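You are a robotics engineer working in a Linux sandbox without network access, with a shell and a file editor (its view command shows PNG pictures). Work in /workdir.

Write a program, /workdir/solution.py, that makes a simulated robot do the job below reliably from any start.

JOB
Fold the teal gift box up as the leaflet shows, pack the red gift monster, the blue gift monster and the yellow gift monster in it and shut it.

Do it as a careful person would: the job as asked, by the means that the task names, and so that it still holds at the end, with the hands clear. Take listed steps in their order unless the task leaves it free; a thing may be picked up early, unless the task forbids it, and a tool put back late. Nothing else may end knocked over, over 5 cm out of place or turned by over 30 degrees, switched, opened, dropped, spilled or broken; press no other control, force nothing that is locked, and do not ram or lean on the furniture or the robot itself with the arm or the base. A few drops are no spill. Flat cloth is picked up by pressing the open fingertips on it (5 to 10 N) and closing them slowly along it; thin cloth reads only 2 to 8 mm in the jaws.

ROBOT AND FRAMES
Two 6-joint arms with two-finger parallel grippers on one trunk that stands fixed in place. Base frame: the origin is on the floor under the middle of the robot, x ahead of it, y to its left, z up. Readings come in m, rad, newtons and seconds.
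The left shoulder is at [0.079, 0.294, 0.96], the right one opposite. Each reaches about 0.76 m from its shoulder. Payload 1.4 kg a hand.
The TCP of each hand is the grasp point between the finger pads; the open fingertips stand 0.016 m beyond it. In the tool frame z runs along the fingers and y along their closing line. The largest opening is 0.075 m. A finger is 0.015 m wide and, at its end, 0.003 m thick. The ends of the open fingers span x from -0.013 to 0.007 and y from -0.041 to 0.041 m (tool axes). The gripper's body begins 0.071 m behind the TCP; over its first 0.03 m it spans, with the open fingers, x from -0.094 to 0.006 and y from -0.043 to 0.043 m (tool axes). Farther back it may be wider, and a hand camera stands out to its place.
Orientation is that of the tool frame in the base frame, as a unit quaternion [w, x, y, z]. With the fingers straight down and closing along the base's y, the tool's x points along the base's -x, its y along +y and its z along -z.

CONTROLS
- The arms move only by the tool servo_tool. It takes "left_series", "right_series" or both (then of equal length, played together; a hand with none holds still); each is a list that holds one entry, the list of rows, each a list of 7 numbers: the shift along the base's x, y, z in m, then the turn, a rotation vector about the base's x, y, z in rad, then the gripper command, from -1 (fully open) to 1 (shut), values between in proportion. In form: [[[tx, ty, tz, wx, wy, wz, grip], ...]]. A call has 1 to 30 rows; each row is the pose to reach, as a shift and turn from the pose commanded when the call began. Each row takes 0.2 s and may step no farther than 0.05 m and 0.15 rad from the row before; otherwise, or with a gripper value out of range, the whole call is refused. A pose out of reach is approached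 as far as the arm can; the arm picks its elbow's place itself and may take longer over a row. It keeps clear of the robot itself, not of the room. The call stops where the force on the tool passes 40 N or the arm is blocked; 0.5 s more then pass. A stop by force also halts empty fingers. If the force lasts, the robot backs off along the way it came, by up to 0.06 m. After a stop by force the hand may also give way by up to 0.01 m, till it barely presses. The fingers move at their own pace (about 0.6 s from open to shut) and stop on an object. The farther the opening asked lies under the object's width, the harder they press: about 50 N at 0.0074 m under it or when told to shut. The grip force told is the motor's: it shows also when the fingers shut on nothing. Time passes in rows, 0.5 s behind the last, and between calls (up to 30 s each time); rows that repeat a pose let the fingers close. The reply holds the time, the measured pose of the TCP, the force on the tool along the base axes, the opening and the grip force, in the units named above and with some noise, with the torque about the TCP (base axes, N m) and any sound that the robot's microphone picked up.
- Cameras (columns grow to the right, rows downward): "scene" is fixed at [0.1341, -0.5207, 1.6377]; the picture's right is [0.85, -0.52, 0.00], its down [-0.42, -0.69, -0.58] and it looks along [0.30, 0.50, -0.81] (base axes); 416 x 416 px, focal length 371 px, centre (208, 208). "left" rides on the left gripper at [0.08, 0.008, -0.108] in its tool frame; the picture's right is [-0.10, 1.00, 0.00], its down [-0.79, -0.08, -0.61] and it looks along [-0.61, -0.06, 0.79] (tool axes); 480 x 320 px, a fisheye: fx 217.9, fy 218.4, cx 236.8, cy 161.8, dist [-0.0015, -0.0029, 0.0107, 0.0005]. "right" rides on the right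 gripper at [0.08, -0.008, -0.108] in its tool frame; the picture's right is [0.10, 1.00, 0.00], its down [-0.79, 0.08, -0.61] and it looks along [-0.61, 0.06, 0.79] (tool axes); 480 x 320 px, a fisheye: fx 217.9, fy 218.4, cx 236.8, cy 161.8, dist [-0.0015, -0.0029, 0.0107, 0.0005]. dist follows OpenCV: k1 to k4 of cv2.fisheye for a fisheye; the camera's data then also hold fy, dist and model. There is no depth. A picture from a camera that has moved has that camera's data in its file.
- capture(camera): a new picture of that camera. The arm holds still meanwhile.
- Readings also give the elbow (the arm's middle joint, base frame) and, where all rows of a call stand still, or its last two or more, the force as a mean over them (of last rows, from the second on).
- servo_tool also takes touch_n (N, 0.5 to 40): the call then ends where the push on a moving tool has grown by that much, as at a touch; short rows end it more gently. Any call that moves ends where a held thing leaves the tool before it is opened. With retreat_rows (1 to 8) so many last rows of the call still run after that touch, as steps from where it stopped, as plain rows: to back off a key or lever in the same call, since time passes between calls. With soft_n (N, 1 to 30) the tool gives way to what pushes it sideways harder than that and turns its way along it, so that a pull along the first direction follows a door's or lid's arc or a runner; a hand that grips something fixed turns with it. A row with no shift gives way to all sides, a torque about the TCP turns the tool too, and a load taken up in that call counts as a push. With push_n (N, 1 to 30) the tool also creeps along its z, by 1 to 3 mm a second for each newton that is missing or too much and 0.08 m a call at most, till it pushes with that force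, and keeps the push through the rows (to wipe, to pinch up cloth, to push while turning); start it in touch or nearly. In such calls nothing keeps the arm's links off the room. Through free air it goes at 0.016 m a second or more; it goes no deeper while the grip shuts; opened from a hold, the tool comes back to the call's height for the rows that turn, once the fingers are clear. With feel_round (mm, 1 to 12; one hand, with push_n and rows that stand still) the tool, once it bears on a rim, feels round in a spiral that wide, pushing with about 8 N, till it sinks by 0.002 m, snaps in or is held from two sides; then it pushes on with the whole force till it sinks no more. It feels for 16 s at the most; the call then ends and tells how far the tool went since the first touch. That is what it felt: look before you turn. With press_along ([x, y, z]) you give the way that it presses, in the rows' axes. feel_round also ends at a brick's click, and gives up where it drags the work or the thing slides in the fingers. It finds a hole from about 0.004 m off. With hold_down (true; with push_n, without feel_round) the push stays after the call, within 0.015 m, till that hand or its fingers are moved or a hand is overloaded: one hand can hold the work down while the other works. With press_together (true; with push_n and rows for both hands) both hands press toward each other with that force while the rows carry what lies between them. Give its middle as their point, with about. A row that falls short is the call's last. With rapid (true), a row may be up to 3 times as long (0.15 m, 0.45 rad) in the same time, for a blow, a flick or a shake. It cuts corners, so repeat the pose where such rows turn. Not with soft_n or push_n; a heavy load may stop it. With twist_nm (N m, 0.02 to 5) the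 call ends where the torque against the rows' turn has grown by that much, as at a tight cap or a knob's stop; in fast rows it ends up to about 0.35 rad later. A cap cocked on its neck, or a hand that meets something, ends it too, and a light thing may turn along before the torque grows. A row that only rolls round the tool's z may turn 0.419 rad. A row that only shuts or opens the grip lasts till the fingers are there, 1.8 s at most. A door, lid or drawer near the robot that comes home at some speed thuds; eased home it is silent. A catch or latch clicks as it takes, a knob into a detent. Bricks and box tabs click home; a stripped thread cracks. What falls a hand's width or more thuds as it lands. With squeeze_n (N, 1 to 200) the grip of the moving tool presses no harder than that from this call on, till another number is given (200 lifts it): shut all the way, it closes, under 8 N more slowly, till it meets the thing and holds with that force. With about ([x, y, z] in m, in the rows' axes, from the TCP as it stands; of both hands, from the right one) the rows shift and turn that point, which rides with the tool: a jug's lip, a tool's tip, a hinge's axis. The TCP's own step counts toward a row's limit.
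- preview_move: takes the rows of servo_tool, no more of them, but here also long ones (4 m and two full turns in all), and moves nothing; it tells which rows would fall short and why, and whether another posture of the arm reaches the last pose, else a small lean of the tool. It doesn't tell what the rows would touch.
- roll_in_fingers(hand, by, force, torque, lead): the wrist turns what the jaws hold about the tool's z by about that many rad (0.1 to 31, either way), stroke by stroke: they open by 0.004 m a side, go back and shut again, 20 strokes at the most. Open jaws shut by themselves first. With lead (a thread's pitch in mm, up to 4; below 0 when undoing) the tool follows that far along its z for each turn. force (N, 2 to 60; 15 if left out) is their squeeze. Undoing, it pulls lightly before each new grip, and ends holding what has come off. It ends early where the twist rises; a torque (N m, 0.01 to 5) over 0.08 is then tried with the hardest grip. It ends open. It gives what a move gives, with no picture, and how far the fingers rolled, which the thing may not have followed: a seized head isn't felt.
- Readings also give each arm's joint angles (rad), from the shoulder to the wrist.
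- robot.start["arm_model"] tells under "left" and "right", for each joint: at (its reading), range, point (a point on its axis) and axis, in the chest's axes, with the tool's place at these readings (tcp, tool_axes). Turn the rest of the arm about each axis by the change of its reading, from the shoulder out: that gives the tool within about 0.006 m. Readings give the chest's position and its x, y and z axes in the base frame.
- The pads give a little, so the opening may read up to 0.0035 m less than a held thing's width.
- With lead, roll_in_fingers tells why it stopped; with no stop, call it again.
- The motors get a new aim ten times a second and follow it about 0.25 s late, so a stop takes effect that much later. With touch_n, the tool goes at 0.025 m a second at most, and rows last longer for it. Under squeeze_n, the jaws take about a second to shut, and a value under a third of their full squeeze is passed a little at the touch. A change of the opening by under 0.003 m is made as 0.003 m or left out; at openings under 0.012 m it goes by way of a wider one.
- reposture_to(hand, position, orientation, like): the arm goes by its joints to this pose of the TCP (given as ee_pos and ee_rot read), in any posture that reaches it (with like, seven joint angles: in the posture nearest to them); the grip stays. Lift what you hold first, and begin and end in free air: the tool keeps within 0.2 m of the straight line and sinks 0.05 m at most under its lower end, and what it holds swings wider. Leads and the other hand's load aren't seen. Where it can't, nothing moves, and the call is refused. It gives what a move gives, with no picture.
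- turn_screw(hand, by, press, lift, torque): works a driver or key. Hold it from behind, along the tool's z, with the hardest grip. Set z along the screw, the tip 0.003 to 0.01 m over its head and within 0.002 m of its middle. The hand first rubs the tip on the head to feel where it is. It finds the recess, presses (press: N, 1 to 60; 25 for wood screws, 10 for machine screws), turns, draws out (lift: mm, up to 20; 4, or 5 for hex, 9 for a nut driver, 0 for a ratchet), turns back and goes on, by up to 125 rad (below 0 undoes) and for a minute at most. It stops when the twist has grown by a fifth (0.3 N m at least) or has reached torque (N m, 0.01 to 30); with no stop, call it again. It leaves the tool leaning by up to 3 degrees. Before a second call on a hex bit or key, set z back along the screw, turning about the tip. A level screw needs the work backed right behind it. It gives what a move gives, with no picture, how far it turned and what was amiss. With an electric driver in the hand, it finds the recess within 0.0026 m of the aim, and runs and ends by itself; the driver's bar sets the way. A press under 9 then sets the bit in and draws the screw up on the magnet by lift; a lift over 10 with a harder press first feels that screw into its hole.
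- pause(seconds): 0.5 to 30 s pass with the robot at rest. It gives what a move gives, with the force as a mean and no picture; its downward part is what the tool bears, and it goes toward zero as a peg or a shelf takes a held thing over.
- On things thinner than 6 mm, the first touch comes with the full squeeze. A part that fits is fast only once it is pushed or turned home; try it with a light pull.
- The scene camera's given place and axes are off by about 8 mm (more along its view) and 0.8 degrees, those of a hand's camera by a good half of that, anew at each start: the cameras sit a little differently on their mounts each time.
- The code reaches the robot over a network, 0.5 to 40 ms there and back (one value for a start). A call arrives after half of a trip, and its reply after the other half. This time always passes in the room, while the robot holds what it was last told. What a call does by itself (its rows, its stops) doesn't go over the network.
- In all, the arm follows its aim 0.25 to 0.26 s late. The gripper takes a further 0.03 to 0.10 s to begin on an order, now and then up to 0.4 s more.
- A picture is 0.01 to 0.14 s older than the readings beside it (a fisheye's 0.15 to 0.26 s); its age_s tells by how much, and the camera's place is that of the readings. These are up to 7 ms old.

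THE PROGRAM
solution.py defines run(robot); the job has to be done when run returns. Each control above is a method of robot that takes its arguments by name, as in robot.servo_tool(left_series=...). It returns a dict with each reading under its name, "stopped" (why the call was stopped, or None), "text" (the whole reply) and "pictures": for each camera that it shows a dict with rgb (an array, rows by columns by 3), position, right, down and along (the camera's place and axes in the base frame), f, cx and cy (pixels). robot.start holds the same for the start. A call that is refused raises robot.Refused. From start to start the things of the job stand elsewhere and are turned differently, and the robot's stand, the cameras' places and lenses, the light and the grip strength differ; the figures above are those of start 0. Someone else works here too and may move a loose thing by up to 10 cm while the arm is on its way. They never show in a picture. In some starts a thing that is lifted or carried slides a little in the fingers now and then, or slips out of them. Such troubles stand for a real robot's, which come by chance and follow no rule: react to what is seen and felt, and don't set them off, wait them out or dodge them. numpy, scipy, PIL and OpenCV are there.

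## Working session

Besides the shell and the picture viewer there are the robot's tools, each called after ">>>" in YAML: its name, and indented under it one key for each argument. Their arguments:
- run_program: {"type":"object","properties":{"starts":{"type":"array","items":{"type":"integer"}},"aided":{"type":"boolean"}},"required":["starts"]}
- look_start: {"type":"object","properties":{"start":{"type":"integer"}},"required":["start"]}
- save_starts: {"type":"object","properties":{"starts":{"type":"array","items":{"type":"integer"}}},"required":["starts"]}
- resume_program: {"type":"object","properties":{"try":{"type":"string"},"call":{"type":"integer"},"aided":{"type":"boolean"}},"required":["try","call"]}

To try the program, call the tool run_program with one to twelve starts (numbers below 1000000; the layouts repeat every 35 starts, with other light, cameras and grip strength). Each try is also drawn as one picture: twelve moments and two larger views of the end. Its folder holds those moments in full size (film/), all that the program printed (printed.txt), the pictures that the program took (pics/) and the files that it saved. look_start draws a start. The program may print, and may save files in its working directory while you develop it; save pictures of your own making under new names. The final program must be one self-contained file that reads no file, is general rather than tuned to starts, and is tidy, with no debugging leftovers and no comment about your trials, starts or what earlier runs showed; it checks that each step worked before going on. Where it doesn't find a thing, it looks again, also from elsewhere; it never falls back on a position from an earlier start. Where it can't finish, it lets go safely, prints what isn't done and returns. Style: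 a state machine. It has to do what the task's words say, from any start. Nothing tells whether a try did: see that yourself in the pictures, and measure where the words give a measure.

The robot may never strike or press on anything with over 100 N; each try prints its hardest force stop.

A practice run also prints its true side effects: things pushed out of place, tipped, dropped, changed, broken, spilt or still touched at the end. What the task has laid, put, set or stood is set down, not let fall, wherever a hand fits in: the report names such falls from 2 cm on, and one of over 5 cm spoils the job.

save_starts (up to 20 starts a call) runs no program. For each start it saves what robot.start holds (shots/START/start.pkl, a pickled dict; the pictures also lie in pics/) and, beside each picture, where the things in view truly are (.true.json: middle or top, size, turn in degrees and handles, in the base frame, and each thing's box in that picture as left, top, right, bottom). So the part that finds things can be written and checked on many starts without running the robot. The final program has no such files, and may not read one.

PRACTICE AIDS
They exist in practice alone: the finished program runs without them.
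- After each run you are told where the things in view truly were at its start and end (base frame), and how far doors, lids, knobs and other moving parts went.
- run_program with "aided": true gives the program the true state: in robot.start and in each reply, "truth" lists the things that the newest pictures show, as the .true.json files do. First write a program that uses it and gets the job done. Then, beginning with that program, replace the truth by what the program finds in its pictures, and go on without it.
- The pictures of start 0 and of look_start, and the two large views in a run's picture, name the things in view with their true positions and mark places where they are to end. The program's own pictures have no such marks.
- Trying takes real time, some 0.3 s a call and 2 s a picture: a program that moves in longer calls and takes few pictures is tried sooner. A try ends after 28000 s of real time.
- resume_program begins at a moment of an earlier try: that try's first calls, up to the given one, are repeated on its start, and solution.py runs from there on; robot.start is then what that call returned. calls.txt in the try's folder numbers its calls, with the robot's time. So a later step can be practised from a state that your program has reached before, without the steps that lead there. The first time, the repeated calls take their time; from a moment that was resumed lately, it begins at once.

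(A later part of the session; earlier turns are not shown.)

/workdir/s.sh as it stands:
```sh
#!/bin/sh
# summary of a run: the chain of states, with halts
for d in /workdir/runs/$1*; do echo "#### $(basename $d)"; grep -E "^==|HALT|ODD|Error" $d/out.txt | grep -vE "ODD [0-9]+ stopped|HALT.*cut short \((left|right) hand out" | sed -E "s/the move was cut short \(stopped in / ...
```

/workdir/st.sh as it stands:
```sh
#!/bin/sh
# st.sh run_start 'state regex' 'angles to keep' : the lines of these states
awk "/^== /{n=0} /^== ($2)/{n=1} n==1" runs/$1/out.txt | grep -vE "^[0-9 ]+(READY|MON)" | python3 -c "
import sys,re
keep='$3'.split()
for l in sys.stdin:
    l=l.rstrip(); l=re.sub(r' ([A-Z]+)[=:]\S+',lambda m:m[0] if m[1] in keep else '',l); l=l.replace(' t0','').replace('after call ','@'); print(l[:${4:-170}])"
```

```bash
cd /workdir; for r in 099_start88 103_start133 103_start137 103_start140 103_start112 103_start124; do echo "# $r"; ./st.sh $r "fold_ear right back" "RS RBE" 150 | sed -E 's/ t=.*//' | grep -v "^==" | cut -c1-120; done; grep -B3 -A14 "CALIBRATED" runs/103_start123/out.txt | cut -c1-150 | head -12; grep -E "READY" runs/103_start123/out.txt | tail -5 | cut -c1-120;  ./s.sh 103_start123; grep table runs/103_start123/out.txt runs/099_start88/out.txt
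```

```text
# 099_start88
206 beside: R tip(152 109 25) err(-1 0 4) F(0 0 1) g29.7 | box [350 187 741] -81 RS=92 RBE=-38
207 begun: R tip(80 106 28) err(-7 -3 4) F(0 -1 -1) g55.6 | box [350 186 741] -81 RS=88 RBE=60
208 swept: R tip(83 59 30) err(-7 -6 3) F(-0 0 -2) g56.0 | box [350 186 741] -81 RS=89 RBE=130
209 pinched: R tip(101 53 29) err(2 3 -4) F(2 -2 4) g5.6 | box [350 185 741] -82 RS=68 RBE=172
215 LOOK [ 20.6 -12.1  -2.3] 87273 283 RBE:101/92 | box [350 184 741] -82 RS=92 RBE=92
# 103_start133
211 beside: R tip(156 106 23) err(-1 -3 3) F(1 -0 1) g29.7 | box [398 186 741] -71 RS=92 RBE=-40
212 begun: R tip(77 102 25) err(-10 -6 1) F(-1 1 -3) g55.9 | box [398 186 741] -71 RS=88 RBE=72
213 swept: R tip(89 52 22) err(-2 -12 -5) F(-1 1 -3) g55.9 | box [398 186 741] -71 RS=88 RBE=148
214 pinched: R tip(100 47 27) err(0 -3 -6) F(1 -1 2) g6.9 | box [398 185 741] -72 RS=68 RBE=172
220 LOOK [ 6.8 -2.2 -0.1] 89650 0 RBE:101/94 | box [398 185 741] -72 RS=90 RBE=94
# 103_start137
214 beside: R tip(157 110 22) err(-0 1 2) F(0 -0 0) g30.1 | box [376 215 741] -83 RS=88 RBE=-34
215 begun: R tip(81 99 18) err(-6 -10 -6) F(-0 -0 -0) g56.0 | box [376 215 741] -83 RS=86 RBE=-14
216 swept: R tip(93 50 17) err(2 -14 -10) F(-1 0 -0) g56.3 | box [376 215 741] -83 RS=86 RBE=-14
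217 pinched: R tip(102 44 26) err(3 -6 -6) F(-1 1 -0) g3.1 | box [376 214 741] -83 RS=70 RBE=-13
223 LOOK [ 0.8 -6.5 -1.7] 86923 0 | box [376 214 741] -83 RS=90 RBE=-14
229 beside: R tip(133 111 23) err(-1 3 2) F(-0 0 -0) g29.9 | box [378 212 741] -83 RS=90 RBE=-14
230 begun: R tip(80 106 26) err(-6 -3 2) F(0 -2 0) g55.8 | box [378 211 741] -83 RS=88 RBE=68
231 swept: R tip(88 56 24) err(-2 -9 -4) F(-0 0 -1) g56.0 | box [378 211 741] -83 RS=90 RBE=145
232 pinched: R tip(100 48 27) err(0 -2 -6) F(1 -1 2) g6.7 | box [377 210 741] -84 RS=67 RBE=172
238 LOOK [ 0.6 -5.8 -1. ] 88887 99 RBE:100/92 | box [377 210 741] -84 RS=91 RBE=92
# 103_start140
222 beside: R tip(157 111 23) err(0 2 3) F(0 0 -0) g30.0 | box [424 160 741] -87 RS=92 RBE=-41
223 begun: R tip(81 100 18) err(-5 -9 -6) F(1 -2 2) g56.0 | box [424 160 741] -87 RS=90 RBE=-15
224 swept: R tip(94 51 17) err(3 -13 -11) F(-1 1 -2) g56.0 | box [424 160 741] -87 RS=90 RBE=-15
225 pinched: R tip(100 42 23) err(1 -8 -10) F(2 -1 3) g2.9 | box [424 160 741] -88 RS=70 RBE=-13
231 LOOK [4.1 7.9 1.6] 87009 0 | box [424 160 741] -88 RS=92 RBE=-16
237 beside: R tip(135 108 22) err(-0 -1 2) F(-0 1 -1) g29.9 | box [425 157 741] -88 RS=92 RBE=-16
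238 begun: R tip(77 103 26) err(-9 -6 2) F(1 -1 -0) g56.6 | box [425 157 741] -88 RS=87 RBE=71
239 swept: R tip(86 55 25) err(-4 -10 -3) F(-0 1 -2) g55.6 | box [425 157 741] -88 RS=91 RBE=144
240 pinched: R tip(101 48 26) err(2 -2 -7) F(1 -1 2) g6.8 | box [424 156 741] -88 RS=68 RBE=172
246 LOOK [4.4 7.8 0.9] 88541 217 RS:96/92 RBE:101/92 | box [424 156 741] -88 RS=92 RBE=92
# 103_start112
197 beside: R tip(147 107 15) err(-1 -1 -5) F(0 -0 1) g29.9 | box [447 124 741] -72 RS=88 RBE=-26
198 begun: R tip(82 102 22) err(-4 -6 -2) F(-1 0 -1) g55.9 | box [447 124 741] -72 RS=92 RBE=75
199 swept: R tip(90 54 22) err(-1 -10 -5) F(-0 -0 -1) g55.9 | box [447 124 741] -72 RS=87 RBE=148
200 pinched: R tip(101 47 24) err(1 -3 -9) F(1 -2 3) g7.0 | box [446 122 741] -73 RS=68 RBE=172
206 LOOK [-12.7  -2.8   0.3] 87060 0 RBE:99/92 | box [447 122 741] -73 RS=88 RBE=92
# 103_start124
202 beside: R tip(157 108 16) err(0 -1 -4) F(1 -1 3) g29.9 | box [427 147 741] -71 RS=88 RBE=-33
203 begun: R tip(80 104 23) err(-6 -4 -1) F(-0 -0 -1) g55.9 | box [427 147 741] -71 RS=88 RBE=72
204 swept: R tip(94 58 22) err(3 -6 -5) F(-1 1 -3) g55.9 | box [427 147 741] -71 RS=87 RBE=151
205 pinched: R tip(102 47 24) err(2 -2 -9) F(1 -1 2) g6.9 | box [427 146 741] -71 RS=68 RBE=172
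211 LOOK [ 5.3 -9.6 -1.4] 89501 8 RBE:99/92 | box [427 145 741] -71 RS=90 RBE=92
    [-52.8  11.3  -0.4  15.1 -19.8 -65.9   1.9  -0.2 -10.9  -6.2   3.   -3.8]
    [  0.    0.    0.    0.    0.    0.  -15.2  -1.4  11.5  13.8   2.2  21.1]
    chi [[1, 2, 0], [2, 0, 0], [1, 2, 0], [0, 1, 1], [4, 1, 0], [4, 1], [6, 1], [6, 1]]
 58 CALIBRATED [ 20.5 -14.7  -2.7] 0 0  | 
 62 LOOK [ 19.7 -14.3  -2.6] 134549 0  | box [420 224 742] -83 t0 
== raise_sides after call 62 t=109.7
 66 READY [ 19.9 -14.8  -2.6] 109958 19  | 
 67 push: L tip(-109 -9 5) err(-7 -4 1) F(8 0 -3) g75.0 R tip(120 -3 1) err(0 -9 -2) F(-1 1 -15) g0.0 | box [422 227 742] -83 t0 
 68 scoop [-138.   -1.   18.]: L tip(-102 -12 23) err(7 -3 -4) F(5 1 2) g75.0 | box [422 227 748] -83 t4 RS=4
 69 scoop [-137.   -2.   21.]: L tip(-101 -12 22) err(7 -4 -1) F(6 0 1) g75.0 | box [422 226 749] -83 t5 RS=5
 70 scoop [-139.   -1.   22.]: L tip(-101 -4 29) err(6 -4 -1) F(5 -0 2) g75.0 | box [422 226 749] -83 t5 RS=5
 71 scoop [-141.   -2.   21.]: L tip(-107 -5 38) err(4 -4 -2) F(3 -1 3) g75.0 | box [422 226 749] -83 t5 RS=5
195 READY [ 21.1 -16.1  -2.4] 55738 396 LS:94/89 | 
209 READY [ 22.3 -16.7  -2.2] 53956 434 LS:93/89 | 
224 READY [ 25.1 -16.4  -2. ] 48020 404 LBE:95/91 | 
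236 READY [ 19.7 -14.8  -2.4] 51565 985 LBE:96/91 | 
252 READY [ 19.8 -12.   -2.2] 47799 405 LS:92/84 LBE:95/91 | 
#### 103_start123
push@24 push@35 study@46 sides@62 pSL@87 pSR@105 tELf@123 fELf@135 fELb@149 tERf@164 fERf@176 fERb@191 [196 row 5 (right hand): F 40 N ] fERb@205 drag@220 fERb@232 drag@248 fERb@259 
== END ('fE', 'right', 'back') after call 259 t=388.4 box [368 167 742] -69 t0 LS=92 LFE=93 LBE=91 RS=92 RFE=91 RBE=18
runs/103_start123/out.txt:table {'tray': array([500., -70.,  36.]), 'edge': np.int64(195), 'wall': np.int64(865), 'foot': array([767.045, 785.227])}
runs/099_start88/out.txt:table {'tray': array([500., -75.,  36.]), 'edge': np.int64(205), 'wall': np.int64(900), 'foot': array([768.088, 791.618])}
```

```bash
cd /workdir; ls; wc -l src/*; cat build.sh; cat ed.py
```

```text
build.sh
build_final.py
dev.py
dry.py
ed.py
f.sh
lg.py
o.sh
old
pics
runs
s.sh
sheet.py
shots
solution.py
src
st.sh
start0
tmp
view.py
x.sh
   114 src/a_geom.py
   296 src/b_arm.py
   126 src/c_box.py
   206 src/d_sight.py
   226 src/e_eyes.py
   136 src/f_table.py
   886 src/g_job.py
     8 src/h_run.py
   110 src/z_dev.py
  2108 total
cd /workdir; cat src/[a-z]_*.py | grep -v '# final$' > solution.py; python3 -c "import ast;ast.parse(open('solution.py').read())"
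def sub(f,a,b,n=1):
    f='/workdir/src/'+f+'.py'; s=open(f).read(); assert s.count(a)>=1,(f,a); assert n!=1 or s.count(a)==1,(f,a,s.count(a)); open(f,'w').write(s.replace(a,b))
def cut(f,a,b,new):
    """Replace from the start of a up to (not including) b."""
    f='/workdir/src/'+f+'.py'; s=open(f).read(); assert s.count(a)==1,(a,s.count(a)); i=s.index(a); j=s.index(b,i+1) if b else len(s); open(f,'w').write(s[:i]+new+s[j:])
```

```bash
cd /workdir; cat src/g_job.py
```

```text
# ---------------------------------------------------------------- the job


def rest(most):
    """The angle to which a crease springs back from the most that it was bent."""
    return max(0.0, 0.61 * most - 10)


def crease(B, name, s):
    """A frame on the crease of a panel that hangs on the flat part of the box, with the panel toward s times x."""
    _, (x, y), out, _ = PANELS[name]
    return B.sub(rot(z=np.degrees(np.arctan2(s * out[1], s * out[0]))), (x, y + 12 * ("wing" in name), MID))


def swung(s, angle, r, off=0):
    """In a crease's frame, the place r from the crease and off behind the panel."""
    return s * (r * cos(angle) + off * sin(angle)), 0, r * sin(angle) - off * cos(angle)


# The stages of the job: where the box usually stands for each, and its steps.
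STAGES = {(428, 125, -83): ("raise_sides", "press_side", "turn_ear", "fold_ear"),
          (428, 125, -84): ("tip_forward", "front_wall", "seat"),
          (340, 120, -90): ("raise_wings", "press_wing left"),
          (340, 125, -90): ("press_wing right",),
          (400, 50, 0): ("back_wall", "lid_flap", "pack", "shut", "press_lid")}


def stage_of(step):
    return next((place for place, steps in STAGES.items() if " ".join(step).startswith(steps)), None)


WHY = []  # dev


SPOTS = np.array([(-39, 30, 0), (39, 30, 0), (0, -12, 0)])    # for the monsters, clear of the wings and the flap
LIGHT_SQUEEZE, FULL_SQUEEZE = 10, 200
CREASING = 12    # rows for which a side is held down; a crease sets with time


class Job(Seer):
    """The state machine. Each state is a method; "inspect" follows every one that names no other, and checks its work."""

    def __init__(self, robot):
        super().__init__(robot)
        self.stage, self.goal, self.dragged_to, self.leeway, self.lean = None, None, None, 0, 0
        self.tucked, self.latched, self.sagged, self.tries = frozenset(), False, False, Counter()

    def hands(self, name):
        """This hand and the other."""
        return self.arms[::1 if name == "left" else -1]

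    def step(self, state, *about):
        return getattr(self, state)(*about) or ("inspect",)

    def advance(self, state):
        """Runs one state and gives the next."""
        self.tries[state] += state != ("inspect",)
        if self.tries[state] > {"push": 25, "drag": 30}.get(state[0], 8):
            return "give_up",
        try:
            return self.step(*state)
        except (Halt, self.robot.Refused, ValueError) as trouble:
            print("   HALT", self.robot.n, trouble, traceback.format_exc() * isinstance(trouble, ValueError))  # dev
            print(f"The step '{' '.join(state)}' was broken off: {trouble}")  # final
            self.tries[state] += state == ("inspect",)
            self.back_off()
            return ("inspect",) if self.table else ("survey",)

    def give_up(self):
        self.back_off()
        left = [colour for colour in COLOURS if colour not in self.packed]
        print(f"Not done: the step '{' '.join(self.todo())}' and all that follow it; not packed: {', '.join(left) or 'none'}; the box is not shut.")

    def rep(self, tag, *arms, **k):
        self.robot and rep(self, tag, *arms, **k)

    def note(self, *a):
        note(self, *a)

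    def note_monsters(self):
        note_monsters(self)

    def back_off(self):
        """Lets go and draws both hands back along their fingers, then up."""
        for arm in self.arms:
            arm.relax()
        for back, up in (0, 0), (40, 15), (20, 90):
            paths = {}
            for arm in self.arms:
                tool, gap = arm.pose(arm.goal), max(arm.gap, (OPEN if arm.opening < 20 else 56) * (arm.opening > 1))
                ways = [Way(WORLD, tool((0, 0, 16 - k * back)) + (0, 0, up), tool.R, gap, slack=30, stay=2 * (not up), escape=not k or not up) for k in (1, 0)]
                if tool.p[2] < TABLE + 190:
                    paths[arm] = next((way for way in ways if arm.can([way])), [])
            with suppress(Halt, self.robot.Refused):
                self.move(paths, **({"squeeze_n": FULL_SQUEEZE} if up else {}))

    def todo(self):
        """The first step that is not done."""
        angles, hands = self.box.angles, ("left", "right")
        if not self.latched:
            steps = [(("raise_sides",), min(angles["left side"], angles["right side"]) < 25)]
            for hand in hands:
                again = self.tries["press_side", hand] == 1 and not self.tries["turn_ear", "left", "front"]
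                steps += [(("press_side", hand), angles[hand + " side"] < (84 if again else 74))]
            for hand, (end, least) in product(hands, (("front", 15), ("back", -55))):
                ear = angles[f"{hand} {end} ear"]
                steps += [(("turn_ear", hand, end), ear < least), (("fold_ear", hand, end), (hand, end) not in self.tucked or ear < 40)]
            undone = angles["front wall"] < 80 or self.tries["seat",] >= self.tries["front_wall",]
            steps += [(("tip_forward",), angles["front wall"] < 14), (("front_wall",), undone), (("seat",), True)]
        elif angles["lid flap"] < 40:
            flat, low = min(angles[hand + " lid wing"] for hand in hands) < 25, angles["back wall"] < 22
            steps = [(("back_wall",), low and flat), (("raise_wings",), flat)] + [(("press_wing", hand), angles[hand + " lid wing"] < 85) for hand in hands]
            steps += [(("back_wall",), low or self.sagged), (("lid_flap",), True)]
        else:
            steps = [(("pack", colour), colour not in self.packed) for colour in COLOURS]
            steps += [(("shut",), angles["back wall"] + angles["lid"] < 150), (("press_lid",), angles["back wall"] + angles["lid"] < 176), (("done",), True)]
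        return next(step for step, open_yet in steps if open_yet)

    def rehearse(self, step):
        """A twin that has been through this step, with the hands as upright as their reach allows; or None."""
        if self.table.overhang(self.box, "front wall" if step[0] == "tip_forward" else "base") > 45 * ("wing" in step[0]) + 8 * bool(self.robot):
            return None
        for lean in 0, 0.5, 1:
            twin = self.twin()
            twin.lean = lean
            try:
                twin.step(*step)
                twin.box = twin.hoped
                twin.to_lookout(self.LOOKOUTS[0])
                return twin
            except Halt as e:
                WHY.append((step, str(e)))

    def workable(self, place):
        """Whether the steps of this stage can be done with the box at that place."""
        twin, stage = self.twin(), stage_of(self.todo())
        twin.box = twin.hoped = self.box.moved(place)
        while twin and stage_of(twin.todo()) == stage:
            twin = twin.rehearse(twin.todo())
        return bool(twin)

    def best_place(self, elsewhere=False):
        """The workable place with room round it that is nearest to the usual one for this stage."""
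        shifts = np.array(list(product(range(-60, 91, 15), range(-40, 161, 15), range(-20, 41, 10))))
        places = stage_of(self.todo()) + shifts
        stretch = (norm(places[:, :2] - self.right.shoulder) - 570).clip(0)
        costs = norm(shifts * (1, 0.7, 1.5)) + 2 * stretch + self.table.crowding(self.box, places)
        costs += 150 * elsewhere * (norm((places - self.box.place) * (1, 1, 3)) < 45)
        found = []
        for _ in range(500):
            i = costs.argmin()
            if found and (costs[i] > min(found)[0] or len(found) > 7):
                break
            if self.workable(places[i]):
                misses = sum(not self.workable(places[i] + off) for off in ((9, 9, 2), (-9, -9, -2), (-9, 9, -2), (9, -9, 2)))
                found.append((costs[i] + 35 * misses + 40 * (misses > 0), i))
            costs[i] = np.inf
            costs[norm((places - places[i]) / (12, 50, 15)) < 1] *= 1.15
        if not found:
            raise Halt("there is no room to go on")
        return places[min(found)[1]]

    def inspect(self):
        """Looks at the box and chooses the next step; the box is moved first if it lies badly for that."""
        self.look()
        if self.box.angles["front wall"] < 70:
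            self.latched, self.clicks = False, 0
        step = self.todo()
        if step[0] == "done":
            return step
        if stage_of(step) != self.stage:
            self.stage, self.goal, self.leeway = stage_of(step), self.best_place(), 33
        if self.tries[step] in (2, 4) and self.box.angles["lid flap"] < 40:    # a step that keeps failing is tried at another place
            self.tries[step] += 1
            self.goal, self.leeway = self.best_place(elsewhere=True), 25
        off = self.box.place - self.goal
        if np.hypot(norm(off[:2]), 3 * wrap(off[2])) < self.leeway or self.box.angles["back wall"] + self.box.angles["lid"] > 70:
            twin = self.rehearse(step)
            if twin:
                self.lean, self.leeway, self.dragged_to = twin.lean, max(self.leeway, 55), None
                return ("study",) if self.sightings else step
            self.goal = self.best_place(elsewhere=norm(off[:2]) < 14)
        self.leeway += 2
        return ("push",) if self.box.angles["left side"] < 25 else ("drag",)

    # ------------------------------------------------------------ getting to know the table

    def survey(self):
        """Looks from several sides, to find the blank, the cameras' errors and what else is on the table."""
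        L, R = self.arms
        if not self.sightings:
            self.sight_blank([eye.picture(self.robot.start, self.arms) for eye in self.eyes])
        for left, right in (((5, 10, -70, 240, 0), (-10, 10, 70, 240, 0)), ((30, 5, 0, 210), (-35, 10, 0, 210)),
                            ((10, 40, 55, 190), (-30, 35, -55, 200)), ((40, 25, -40, 170), (-45, 5, 20, 200))):
            middle = np.clip(self.box.frame((0, 60, 0)), (380, 80, 0), (500, 250, TABLE))
            aside = np.interp(right[0], (-30, -10), (middle[1] - 110, -130))
            with suppress(Halt):
                self.move({L: self.gaze(L, middle + (0, 50, 0), *left), R: self.gaze(R, np.r_[middle[0], aside, TABLE], *right)})
                self.sight_blank(self.capture(L, R, scene=True))
        if len(self.sightings) < 3:
            return "survey",
        calibrate(self.eyes, self.sightings)
        self.box = self.hoped = self.sightings[-1][0]
        self.table = Table([picture for _, pictures in self.sightings for picture in pictures], self.box)
        L.table = R.table = self.table
        print("table", vars(self.table))  # dev
        if self.table.tray is None:
            self.table = None
            return "survey",

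    def study(self):
        """Calibrates the hands on the flat blank, in postures like those of the work."""
        L, R = self.arms
        for left, right in (((50, 15, 0, 130), (-50, 15, 0, 130)), ((15, 0, -85, 150), (-15, 5, 70, 150)), ((10, -10, 10, 130), (-15, 0, -20, 130)),
                            ((15, 35, 60, 150), (-25, 35, -50, 150)), ((60, 30, -15, 150), (-60, 25, 15, 150))):
            with suppress(Halt):
                self.move({arm: self.gaze(arm, self.box.frame((110 * arm.side, 20, 0)), *view) for arm, view in ((L, left), (R, right))})
                self.sight_blank(self.capture(L, R))
        calibrate(self.eyes, self.sightings)
        self.note("calibrated", self.sightings[-1][0], [])
        self.box = self.hoped = self.sightings[-1][0]
        self.sightings = []

    # ------------------------------------------------------------ moving the box

    @staticmethod
    def park(arm):
        """Where this hand is out of the other one's way."""
        return Way(WORLD, (330, 50 - 330 * arm.side, 940), aim(yaw=-90), step=46)

    def nearest(self, point):
        """The arms, the one on this point's side first."""
        return self.arms[::1 if point[1] > 0 else -1]

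    def push(self):
        """A fingertip on the table pushes the flat blank toward its goal."""
        def tip(arm, at, high=0, **k):
            x, y = at[:2] - arm.shoulder
            R = aim(0, np.interp(np.hypot(x, y), (250, 330, 430, 540, 610), (-20, -8, 0, 20, 40)), 0, np.degrees(np.arctan2(y, x)) - 90)
            return Way(WORLD, (*at[:2], TABLE + high), R, 0, slack=15, **k)

        def ways(arm, push, steps, level=0):
            down, places = placed(self.box.place, LANDINGS[push]), placed(self.box.place, PUSHED[push, :steps + 1])
            tips = placed(places, CONTACTS[push])
            along = unit(np.diff([down, *tips], axis=0) * (1, 1, 0))
            return ([tip(arm, down, 70), tip(arm, down, 20, step=25), tip(arm, down, step=6), tip(arm, down, push=(0, 0, -2.5), rows=2)]
                    + [tip(arm, at, level, push=3 * way - (0, 0, 2.5), step=18) for at, way in zip(tips, along)]
                    + [tip(arm, tips[-1], level, rows=3), tip(arm, tips[-1] - 5 * along[-1], 15), tip(arm, tips[-1], 80)])
        pushes = self.table.pushes(self.box, self.goal, [arm.shoulder for arm in self.arms])
        arm, push, steps = self.first_able(ways, ((arm, push, steps) for push, steps in pushes[:40] for arm in self.nearest(placed(self.box.place, LANDINGS[push]))))
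        self.move({other: self.park(other) for other in self.arms if other is not arm})
        self.ready({arm: ways(arm, push, steps)[0]})
        self.expect(place=placed(self.box.place, PUSHED[push, steps]))
        self.move({arm: ways(arm, push, steps)[1:4]})
        self.rep(f"down {CONTACTS[push]} {PUSHED[push, steps].round()} -> {self.hoped.place.round()} goal {self.goal}", arm)
        path = ways(arm, push, steps, arm.pose()((0, 0, 16))[2] - TABLE)
        self.move({arm: path[4:-3]})
        self.rep("pushed", arm)
        self.move({arm: path[-3:]})

    @staticmethod
    def first_able(ways, choices):
        """The first of the choices, each led by an arm, whose ways that arm can go."""
        for choice in choices:
            if choice[0].can(ways(*choice)):
                return choice
        raise Halt("neither hand can get at it")

    def drag(self):
        """A hand takes a wall from above and drags the box toward its goal: a side, or the front if the lid stands in the way."""
        def ways(arm, s, pitch, roll, share, slack=1):
            name = "left side" if s < 0 else "right side"
            angle = 91 if self.latched else self.box.angles[name]
            wall = self.box.frame.inverse() @ self.box.panel(name, angle)

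            def grip(place, out=0, **k):
                at, R = (wall((s * (89 + 25 + out), 0, MID)), aim(-s * (90 - angle), pitch, roll)) if s else ((0, -70, 32 + out), aim(0, pitch, roll, -90))
                return Way(on_table(*place), at, R, slack=slack, **k)
            places = route[:max(2, int(len(route) * share))] + self.box.place - route[0]
            return ([grip(places[0], 65, gap=36), grip(places[0], step=15), grip(places[0], gap=0, stay=2)] + [grip(place) for place in places[1:]]
                    + [grip(places[-1], stay=1), grip(places[-1], gap=36, stay=2), grip(places[-1], 70)])
< truncated lines 284-654 >
...({arm: [edge(arm, 55, 120, gap=OPEN), edge(arm, 0, 60)] for arm in self.arms})
        self.expect({names[arm]: max(start[arm], rest(top)) for arm in self.arms} | {"back wall": self.box.angles["back wall"]})
        self.move({arm: [edge(arm, 0, step=15, stay=1), edge(arm, first, gap=0, rows=5, stay=2)] for arm in self.arms})
        self.rep("edge", L, R)
        for arm in self.arms:
            self.gripped(arm)
        self.move({arm: [edge(arm, a, turn=12) for a in np.linspace(first, top, 8)[1:]] for arm in self.arms}, hold=1)
        self.rep("up", L, R)
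        self.move({arm: [edge(arm, a, turn=12) for a in np.linspace(top, free, 5)[1:]] + [edge(arm, free, gap=44, rows=2, stay=1), edge(arm, free, 70)] for arm in self.arms})

    def press_wing(self, hand):
        """The other hand rocks the lid down onto the table, and this one presses the wing flat, so that it springs back square."""
        arm, other = self.hands(hand)
        s, name, r = arm.side, hand + " lid wing", 33
        start, wall = self.box.angles[name], self.box.angles["back wall"]
        holder = aim(19 * s - 3, 18 - 4 * s + 10 * self.lean, 10 * s - 5)

        def rock(wall, high=0, force=0, **k):
            B, lid = self.box.frame, self.box.bent({"back wall": wall}).panel("lid")
            return Way(B, B.local(lid((6 - 24 * s, 185, CARD + high))), holder, 0, push=(0, 0, -force), **k)

        def at(angle, r=r, off=0, force=0, high=0, **k):
            push = force * np.array([-s * sin(angle), 0, cos(angle)]) - (0, 0, force / 4)
            R = aim(-s * np.interp(angle, (60, 120), (48, 38)), 15 + 5 * s + 14 * self.lean, -s * (20 + 10 * self.lean))
            return Way(crease(self.box.frame, name, s), np.add(swung(s, angle, r, off), (0, 0, high)), R, 30, -s, push, **k)
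        self.ready({other: rock(wall, 65), arm: at(start, 80, 10, high=70)})
        self.expect({name: 94, "back wall": wall})
        self.sagged = True    # the back wall gives way a little to the rocking, and has to be bent again
        arc = [rock(a, step=12) for a in np.linspace(wall, 0, 7)]
        self.move({other: [rock(wall, 15, step=25)] + arc + [rock(0, force=8, rows=3)]})
        self.rep("rocked", other)
        self.move({arm: [at(start, 80, 10), at(start, r + 5, 6, step=15)]})
        self.rep("ready", arm)
        self.move({arm: [at(a, force=min(4.5 + (a - 60) / 50, 0.14 * (a - start))) for a in np.linspace(start, 135, 10)]})
        self.rep("135", arm)
        self.move({arm: [at(150, force=6.5), at(165, force=7.5), at(174, force=10, rows=3)]}, hold=1)
        self.rep("top", arm)
        self.move({arm: [at(a, force=max(0, a - 100) / 14) for a in np.linspace(165, 90, 7)] + [at(80, 90, 10), at(80, 90, 30, high=50)]})
        self.move({other: [rock(0, rows=2)] + arc[::-1] + [rock(wall, 75)]})

    def lid_flap(self):
        """The left hand takes the flap from the side and bends it in, holding the lid back meanwhile."""
        L, top = self.left, 120
        wall, lid, start = (self.box.angles[name] for name in ("back wall", "lid", "lid flap"))

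        def edge(angle, back=0, r=22, along=-10, **k):
            hinge = crease(self.box.bent({"back wall": wall + back * (25 - wall), "lid": lid - back * lid}).panel("lid"), "lid flap", -1)
            return Way(hinge, np.add(swung(-1, angle, r), (0, along, 0)), aim(90 - angle, 35), turn=12, **k)

        def aloft(*at):
            return Way(self.box.frame, np.add(at, (-40, 0, 50)) if lid > 15 else at, aim(40, 30, 0, -90), OPEN)
        self.ready({L: [aloft(-85, 150, 220), edge(start + 10, 0, 30, -120)]})
        self.expect({"lid flap": rest(top), "lid": lid, "back wall": wall})
        self.move({L: edge(start + 8, step=20, stay=1)})
        self.rep("around", L)
        self.move({L: edge(start + 5, gap=0, rows=4, stay=2)})
        self.rep("edge", L)
        self.gripped(L)
        self.move({L: [edge(start + 5 + (top - start - 5) * k, k) for k in np.linspace(0, 1, 15)[1:]]}, hold=1)
        self.rep("flap in", L)
        free, back = rest(top) + 11, 0.4 * (lid > 15)
        self.move({L: [edge(top + (free - top) * k, 1 - (1 - back) * k) for k in np.linspace(0, 1, 6)[1:]]
                   + [edge(free, back, gap=60, rows=3, stay=1), edge(free, back, 70, -30), aloft(-100, 240, 210)]})

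    # ------------------------------------------------------------ packing and shutting

    def find(self, colour):
        """Looks for a monster: where it was last seen, then on the tray and round it."""
        R, tray = self.right, np.r_[self.table.tray[:2], TABLE]
        targets = [self.monsters.pop(colour, tray), tray, self.box.frame.p, *(tray + (x, y, 0) for y in (100, -80, 300) for x in (-110, 110))]
        for target, view in product(targets, ((0, 8, 0, 230), (-20, 20, 50, 230))):
            with suppress(Halt):
                self.move({R: self.gaze(R, target, *view)})
                self.spot_monsters(self.capture(R))
            if colour in self.monsters:
                return self.monsters[colour]
        raise Halt(f"the {colour} monster is not to be seen")

    def pack(self, colour):
        """The right hand carries a monster into the box, which the left hand's camera watches."""
        L, R = self.arms
        others = np.array([at for name, at in self.monsters.items() if name != colour] + [(0, 0, 0)])
        spot = max(SPOTS, key=lambda spot: min(44, norm((self.box.frame(spot) - others)[:, :2]).min()))

        def take(high, yaw, lean, **k):
            return Way(WORLD, at + (0, 0, 3 + high), aim(0, lean, 0, yaw), point=(-3, 0, 6), margin=-100, **k)

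        def put(high, lean, **k):
            return Way(self.box.frame, spot + (0, 0, 21 + high), aim(0, max(lean, 15 + 24 * self.lean), 0, -12), point=(-3, 0, 6), **k)

        def ways(arm, yaw, lean):
            return [take(75, yaw, lean, gap=wide, slack=2), take(0, yaw, lean, slack=2), take(80, yaw, lean), put(80, lean), put(0, lean, slack=2)]

        def bother(yaw, lean):
            """How near the open fingers would be to other things, and how far the hand would turn and lean."""
            fingers = on_table(*at[:2], yaw)(list(product((wide / 2 + 6, -wide / 2 - 6), (0, 30), [0])))[:, None]
            room = min(norm((fingers - self.box.rim())[..., :2]).min(), norm((fingers - others)[..., :2]).min() - 24)
            askew = abs(wrap(4 * (yaw - self.table.tray[2]))) / 3 + 20 * abs(cos(yaw - self.table.tray[2]))
            return 10 * max(0, 12 - room) + abs(wrap(yaw - radial + 90)) + askew + abs(lean - 27) + 300 * meets_trunk(take(0, yaw, lean, gap=wide).tool(), 12)

        def aimed(at):
            """Where to grip a monster that shows here, and how wide to open; in the box the fingers must pass the walls."""
            x, y, z = self.box.frame.local(at)
            return (self.box.frame((np.clip(x, -42, 42), np.clip(y, -38, 40), z)), 56) if abs(x) < 85 and abs(y) < 70 else (at, OPEN)

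        def holding():
            return 8 < R.opening < 52
        self.move({L: self.gaze(L, self.box.frame((0, 40, 20)), 45, 10, far=250)})
        if not self.robot:
            self.packed, self.monsters = self.packed | {colour}, self.monsters | {colour: self.box.frame(spot)}
            return self.move({R: [put(80, 25), put(0, 25, slack=2), put(80, 25)]})
        at, wide = aimed(self.find(colour))
        if colour in self.packed:
            return None
        radial = np.degrees(np.arctan2(*(at[:2] - R.shoulder)[::-1]))
        grips = sorted(product(self.table.tray[2] + np.arange(0, 360, 22.5), (25, 35, 15, 45, 5, -10, -25)), key=lambda grip: bother(*grip))
        _, yaw, lean = self.first_able(ways, ((R, *grip) for grip in grips[3 * max(0, self.tries["pack", colour] - 2):]))
        self.expect()
        self.move({R: take(75, yaw, lean, gap=OPEN)})
        seen = self.monsters.pop(colour)
        self.spot_monsters(self.capture(R))
        if colour not in self.monsters or norm(self.monsters[colour] - seen) > 20:
            raise Halt(f"the {colour} monster is not where it was")
        at, wide = aimed(self.monsters.pop(colour))
        self.move({R: take(45 if wide < OPEN else 30, yaw, lean, gap=wide, stay=1)})
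        self.settle(R)
        self.move({R: [take(0, yaw, lean, step=10), take(0, yaw, lean, gap=0, stay=6)]}, squeeze_n=LIGHT_SQUEEZE)
        self.rep(f"taken {yaw - self.table.tray[2]:.0f} {lean}", R)
        try:
            self.move({R: [take(80, yaw, lean, step=25, slack=30), put(80, lean)] * holding()}, hold=2)
            self.rep("carried", R)
            if not holding():
                raise Halt(f"the {colour} monster is not in the hand")
            if not self.locate(self.capture(L)):
                raise Halt("the box cannot be made out")
            self.move({R: [put(80, lean), put(42, lean, step=20, stay=1)]})
            self.settle(R)
        except Halt:
            if holding():
                R.relax()
                self.move({R: [take(80, yaw, lean, slack=30, escape=True), take(0, yaw, lean, step=12, stay=1, escape=True)]})
            raise
        self.move({R: [put(0, lean, step=10, stay=1)]})
        self.rep("put", R)
        self.move({R: put(0, lean, gap=56, stay=4)})
        self.rep("open", R)
        self.move({R: put(90, lean, step=25, slack=30)}, squeeze_n=FULL_SQUEEZE)

    def on_lid(self, wall, lid, d=122, off=0, force=0, drag=0, **k):
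        """The left fingertips on the outside of the lid, d from its crease."""
        B, F = self.box.frame, self.box.bent({"back wall": wall, "lid": lid}).panel("lid")
        R = aim(np.interp(wall + lid, (40, 90, 160), (82, 60, 35)), np.interp(wall + lid, (40, 120), (38, 20)), 0, -90)
        return Way(B, B.local(F((0, 123 + d, -off))), R, 0, push=B.R.T @ F.R @ (0, -drag, force), **k)

    def astride(self, lid, force, ahead=0, gap=70, **k):
        """The left hand's front fingertip on the lid, and the other behind the back wall."""
        B, F = self.box.frame, self.box.bent({"back wall": 90, "lid": lid}).panel("lid")
        tilt = np.interp(lid, (0, 35, 50, 60, 70, 80, 90), (60, 43, 43, 42, 38, 33, 25))
        R = aim(tilt, np.interp(lid, (0, 30), (27, 20)), 0, -90)
        return Way(B, B.local(F((0, 177, 0))), R, gap, -1, B.R.T @ F.R @ (0, 0, force) - (0, ahead, 0), **k)

    def lower_lid(self, force):
        """The left hand stands the back wall up and leans the lid over the box, which the right hand holds down."""
        L, R = self.arms
        wall, lid = self.box.angles["back wall"], max(0, self.box.angles["lid"])

        def weigh(back=0, high=0, force=0, **k):
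            return Way(self.box.frame, (82, -20 - back, 51 + high), aim(-66, 5, 0, -90), 0, push=(-force / 7, 0, -force), margin=-26, **k)

        def shifted(way, *by):
            way.at = way.at + self.box.frame.R @ by
            return way

        def fresh():
            """Shut fingers raise a lid that is still straight by its far end, and open as they bend it."""
            rise = [(wall + (90 - wall) * k, lid, np.interp(k, (0, 0.4, 1), (118, 100, 56)), 0.9 * k + 1.3 * k * k) for k in np.linspace(0, 1, 9)]
            return [[shifted(self.on_lid(wall, lid, 118, 20), -30, 36, np.interp(wall + lid, (30, 90), (110, 30)))],
                    [shifted(self.on_lid(wall, lid, 118, 20, stay=2), -30, 36, 0), self.on_lid(wall, lid, 118, 20, step=20)],
                    [self.on_lid(*at, force=f, drag=0.8 * f) for *at, f in rise],
                    [self.astride(lid + 5 + (30 - lid) * k, 3.5, gap=70 * k) for k in np.linspace(0.15, 1, 7)] + [self.astride(47, 3.2, rows=2)]]

        def creased():
            """Open fingers come from behind at a lid that has been bent before."""
            back = 70 + 49 * cos(wall) + (80 - 49 * sin(wall)) * cos(wall + lid) / sin(wall + lid)
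            return [[shifted(self.astride(55, 0), 0, max(back, 20) + np.interp(wall + lid, (50, 100), (110, 40)), 95)],
                    [shifted(self.astride(55, 0, step=20, stay=1), 0, max(back, 20), 0)],
                    [shifted(self.astride(55, 0.8 * force * k, np.sin(np.pi * k)), 0, max(back, 20) * (1 - k), 0) for k in np.linspace(0.1, 1, 10)]]
        paths = creased if lid > 12 else fresh
        self.ready({L: paths()[0], R: weigh(0, 60)})
        self.expect({"back wall": 88, "lid": 95, "lid flap": 85})
        self.move({L: paths()[1], R: [weigh(0, 20, stay=1), weigh(step=8), weigh(force=11, rows=3)]})
        self.rep("ready", L, R)
        for path in paths()[2:]:
            self.move({L: path})
            self.rep("leaning", L, R)
        self.move({R: [weigh(rows=3), weigh(15, 6, step=10), weigh(100, 15)]})
        self.rep("free", L, R)

    def shut(self):
        """The right hand bends the lid's flap in behind the front wall, and the left hand presses the lid down."""
        L, R = self.arms
        start, press = self.box.angles["lid flap"], self.astride
        firm = np.interp(self.box.angles["lid"], (25, 50), (3, 1.9))    # a lid that has been shut before gives more easily
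        self.lower_lid(firm)
        B = self.box.frame

        def steer(flap, force=0, lid=62, off=0, high=0, **k):
            edge = B.local(self.box.bent({"back wall": 90, "lid": lid}).panel("lid flap", flap)((0, 301, 0)))
            return Way(B, edge + (5, -off, high), aim(-np.interp(flap, (70, 118), (10, 26)), 15, 0, -90), 0, push=(0, force, 0), point=(0, 5, 3), **k)
        self.move({R: steer(start, off=35, stay=1), L: press(59, firm, rows=3)})
        self.rep("before", L, R)
        bend = [steer(start + (118 - start) * k, 6.5 * k, 62 + 3 * k) for k in np.linspace(0, 1, 7)]
        self.move({R: [steer(start, off=10, step=13)] + bend, L: [press(59, firm, rows=3)] + [press(59 + 3 * k, firm, 4.5 * k) for k in np.linspace(0, 1, 7)]}, hold=1)
        self.rep("bent", L, R)
        self.insist(R, bend[-1], B.R[:, 1], -5)
        self.move({R: steer(118, 5.5, 66, rows=3), L: press(72, 10, 3, rows=3)})
        self.rep("near", L, R)
        self.move({R: steer(118, 4, 65, off=4, high=2, rows=3), L: press(80, 15, 2, rows=3)}, hold=1)
        self.rep("in", L, R)
        self.move({R: [steer(118, 2, 65, off=14, high=14, rows=3), steer(118, 0, 65, off=55, high=30, rows=3)], L: [press(84, 14, 1, rows=3), press(88, 10, rows=3)]})
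        self.rep("off", L, R)
        self.move({L: press(90, 12, rows=2)}, hold=1)
        self.rep("pressed", L)
        self.move({L: [press(90, 0, rows=3), Way(B, (0, 80, 150), aim(25, 20, 0, -90), OPEN)]})

    def press_lid(self):
        """Presses down a lid that is in but not home."""
        L = self.left
        self.move({self.right: self.park(self.right)})
        self.ready({L: self.astride(50, 0)})
        self.expect({"back wall": 88, "lid": 95})
        self.move({L: [self.astride(75, 2, step=8), self.astride(92, 14, rows=3, stay=2), self.astride(92, 0, rows=3),
                       Way(self.box.frame, (0, 80, 150), aim(25, 20, 0, -90), OPEN)]})
```

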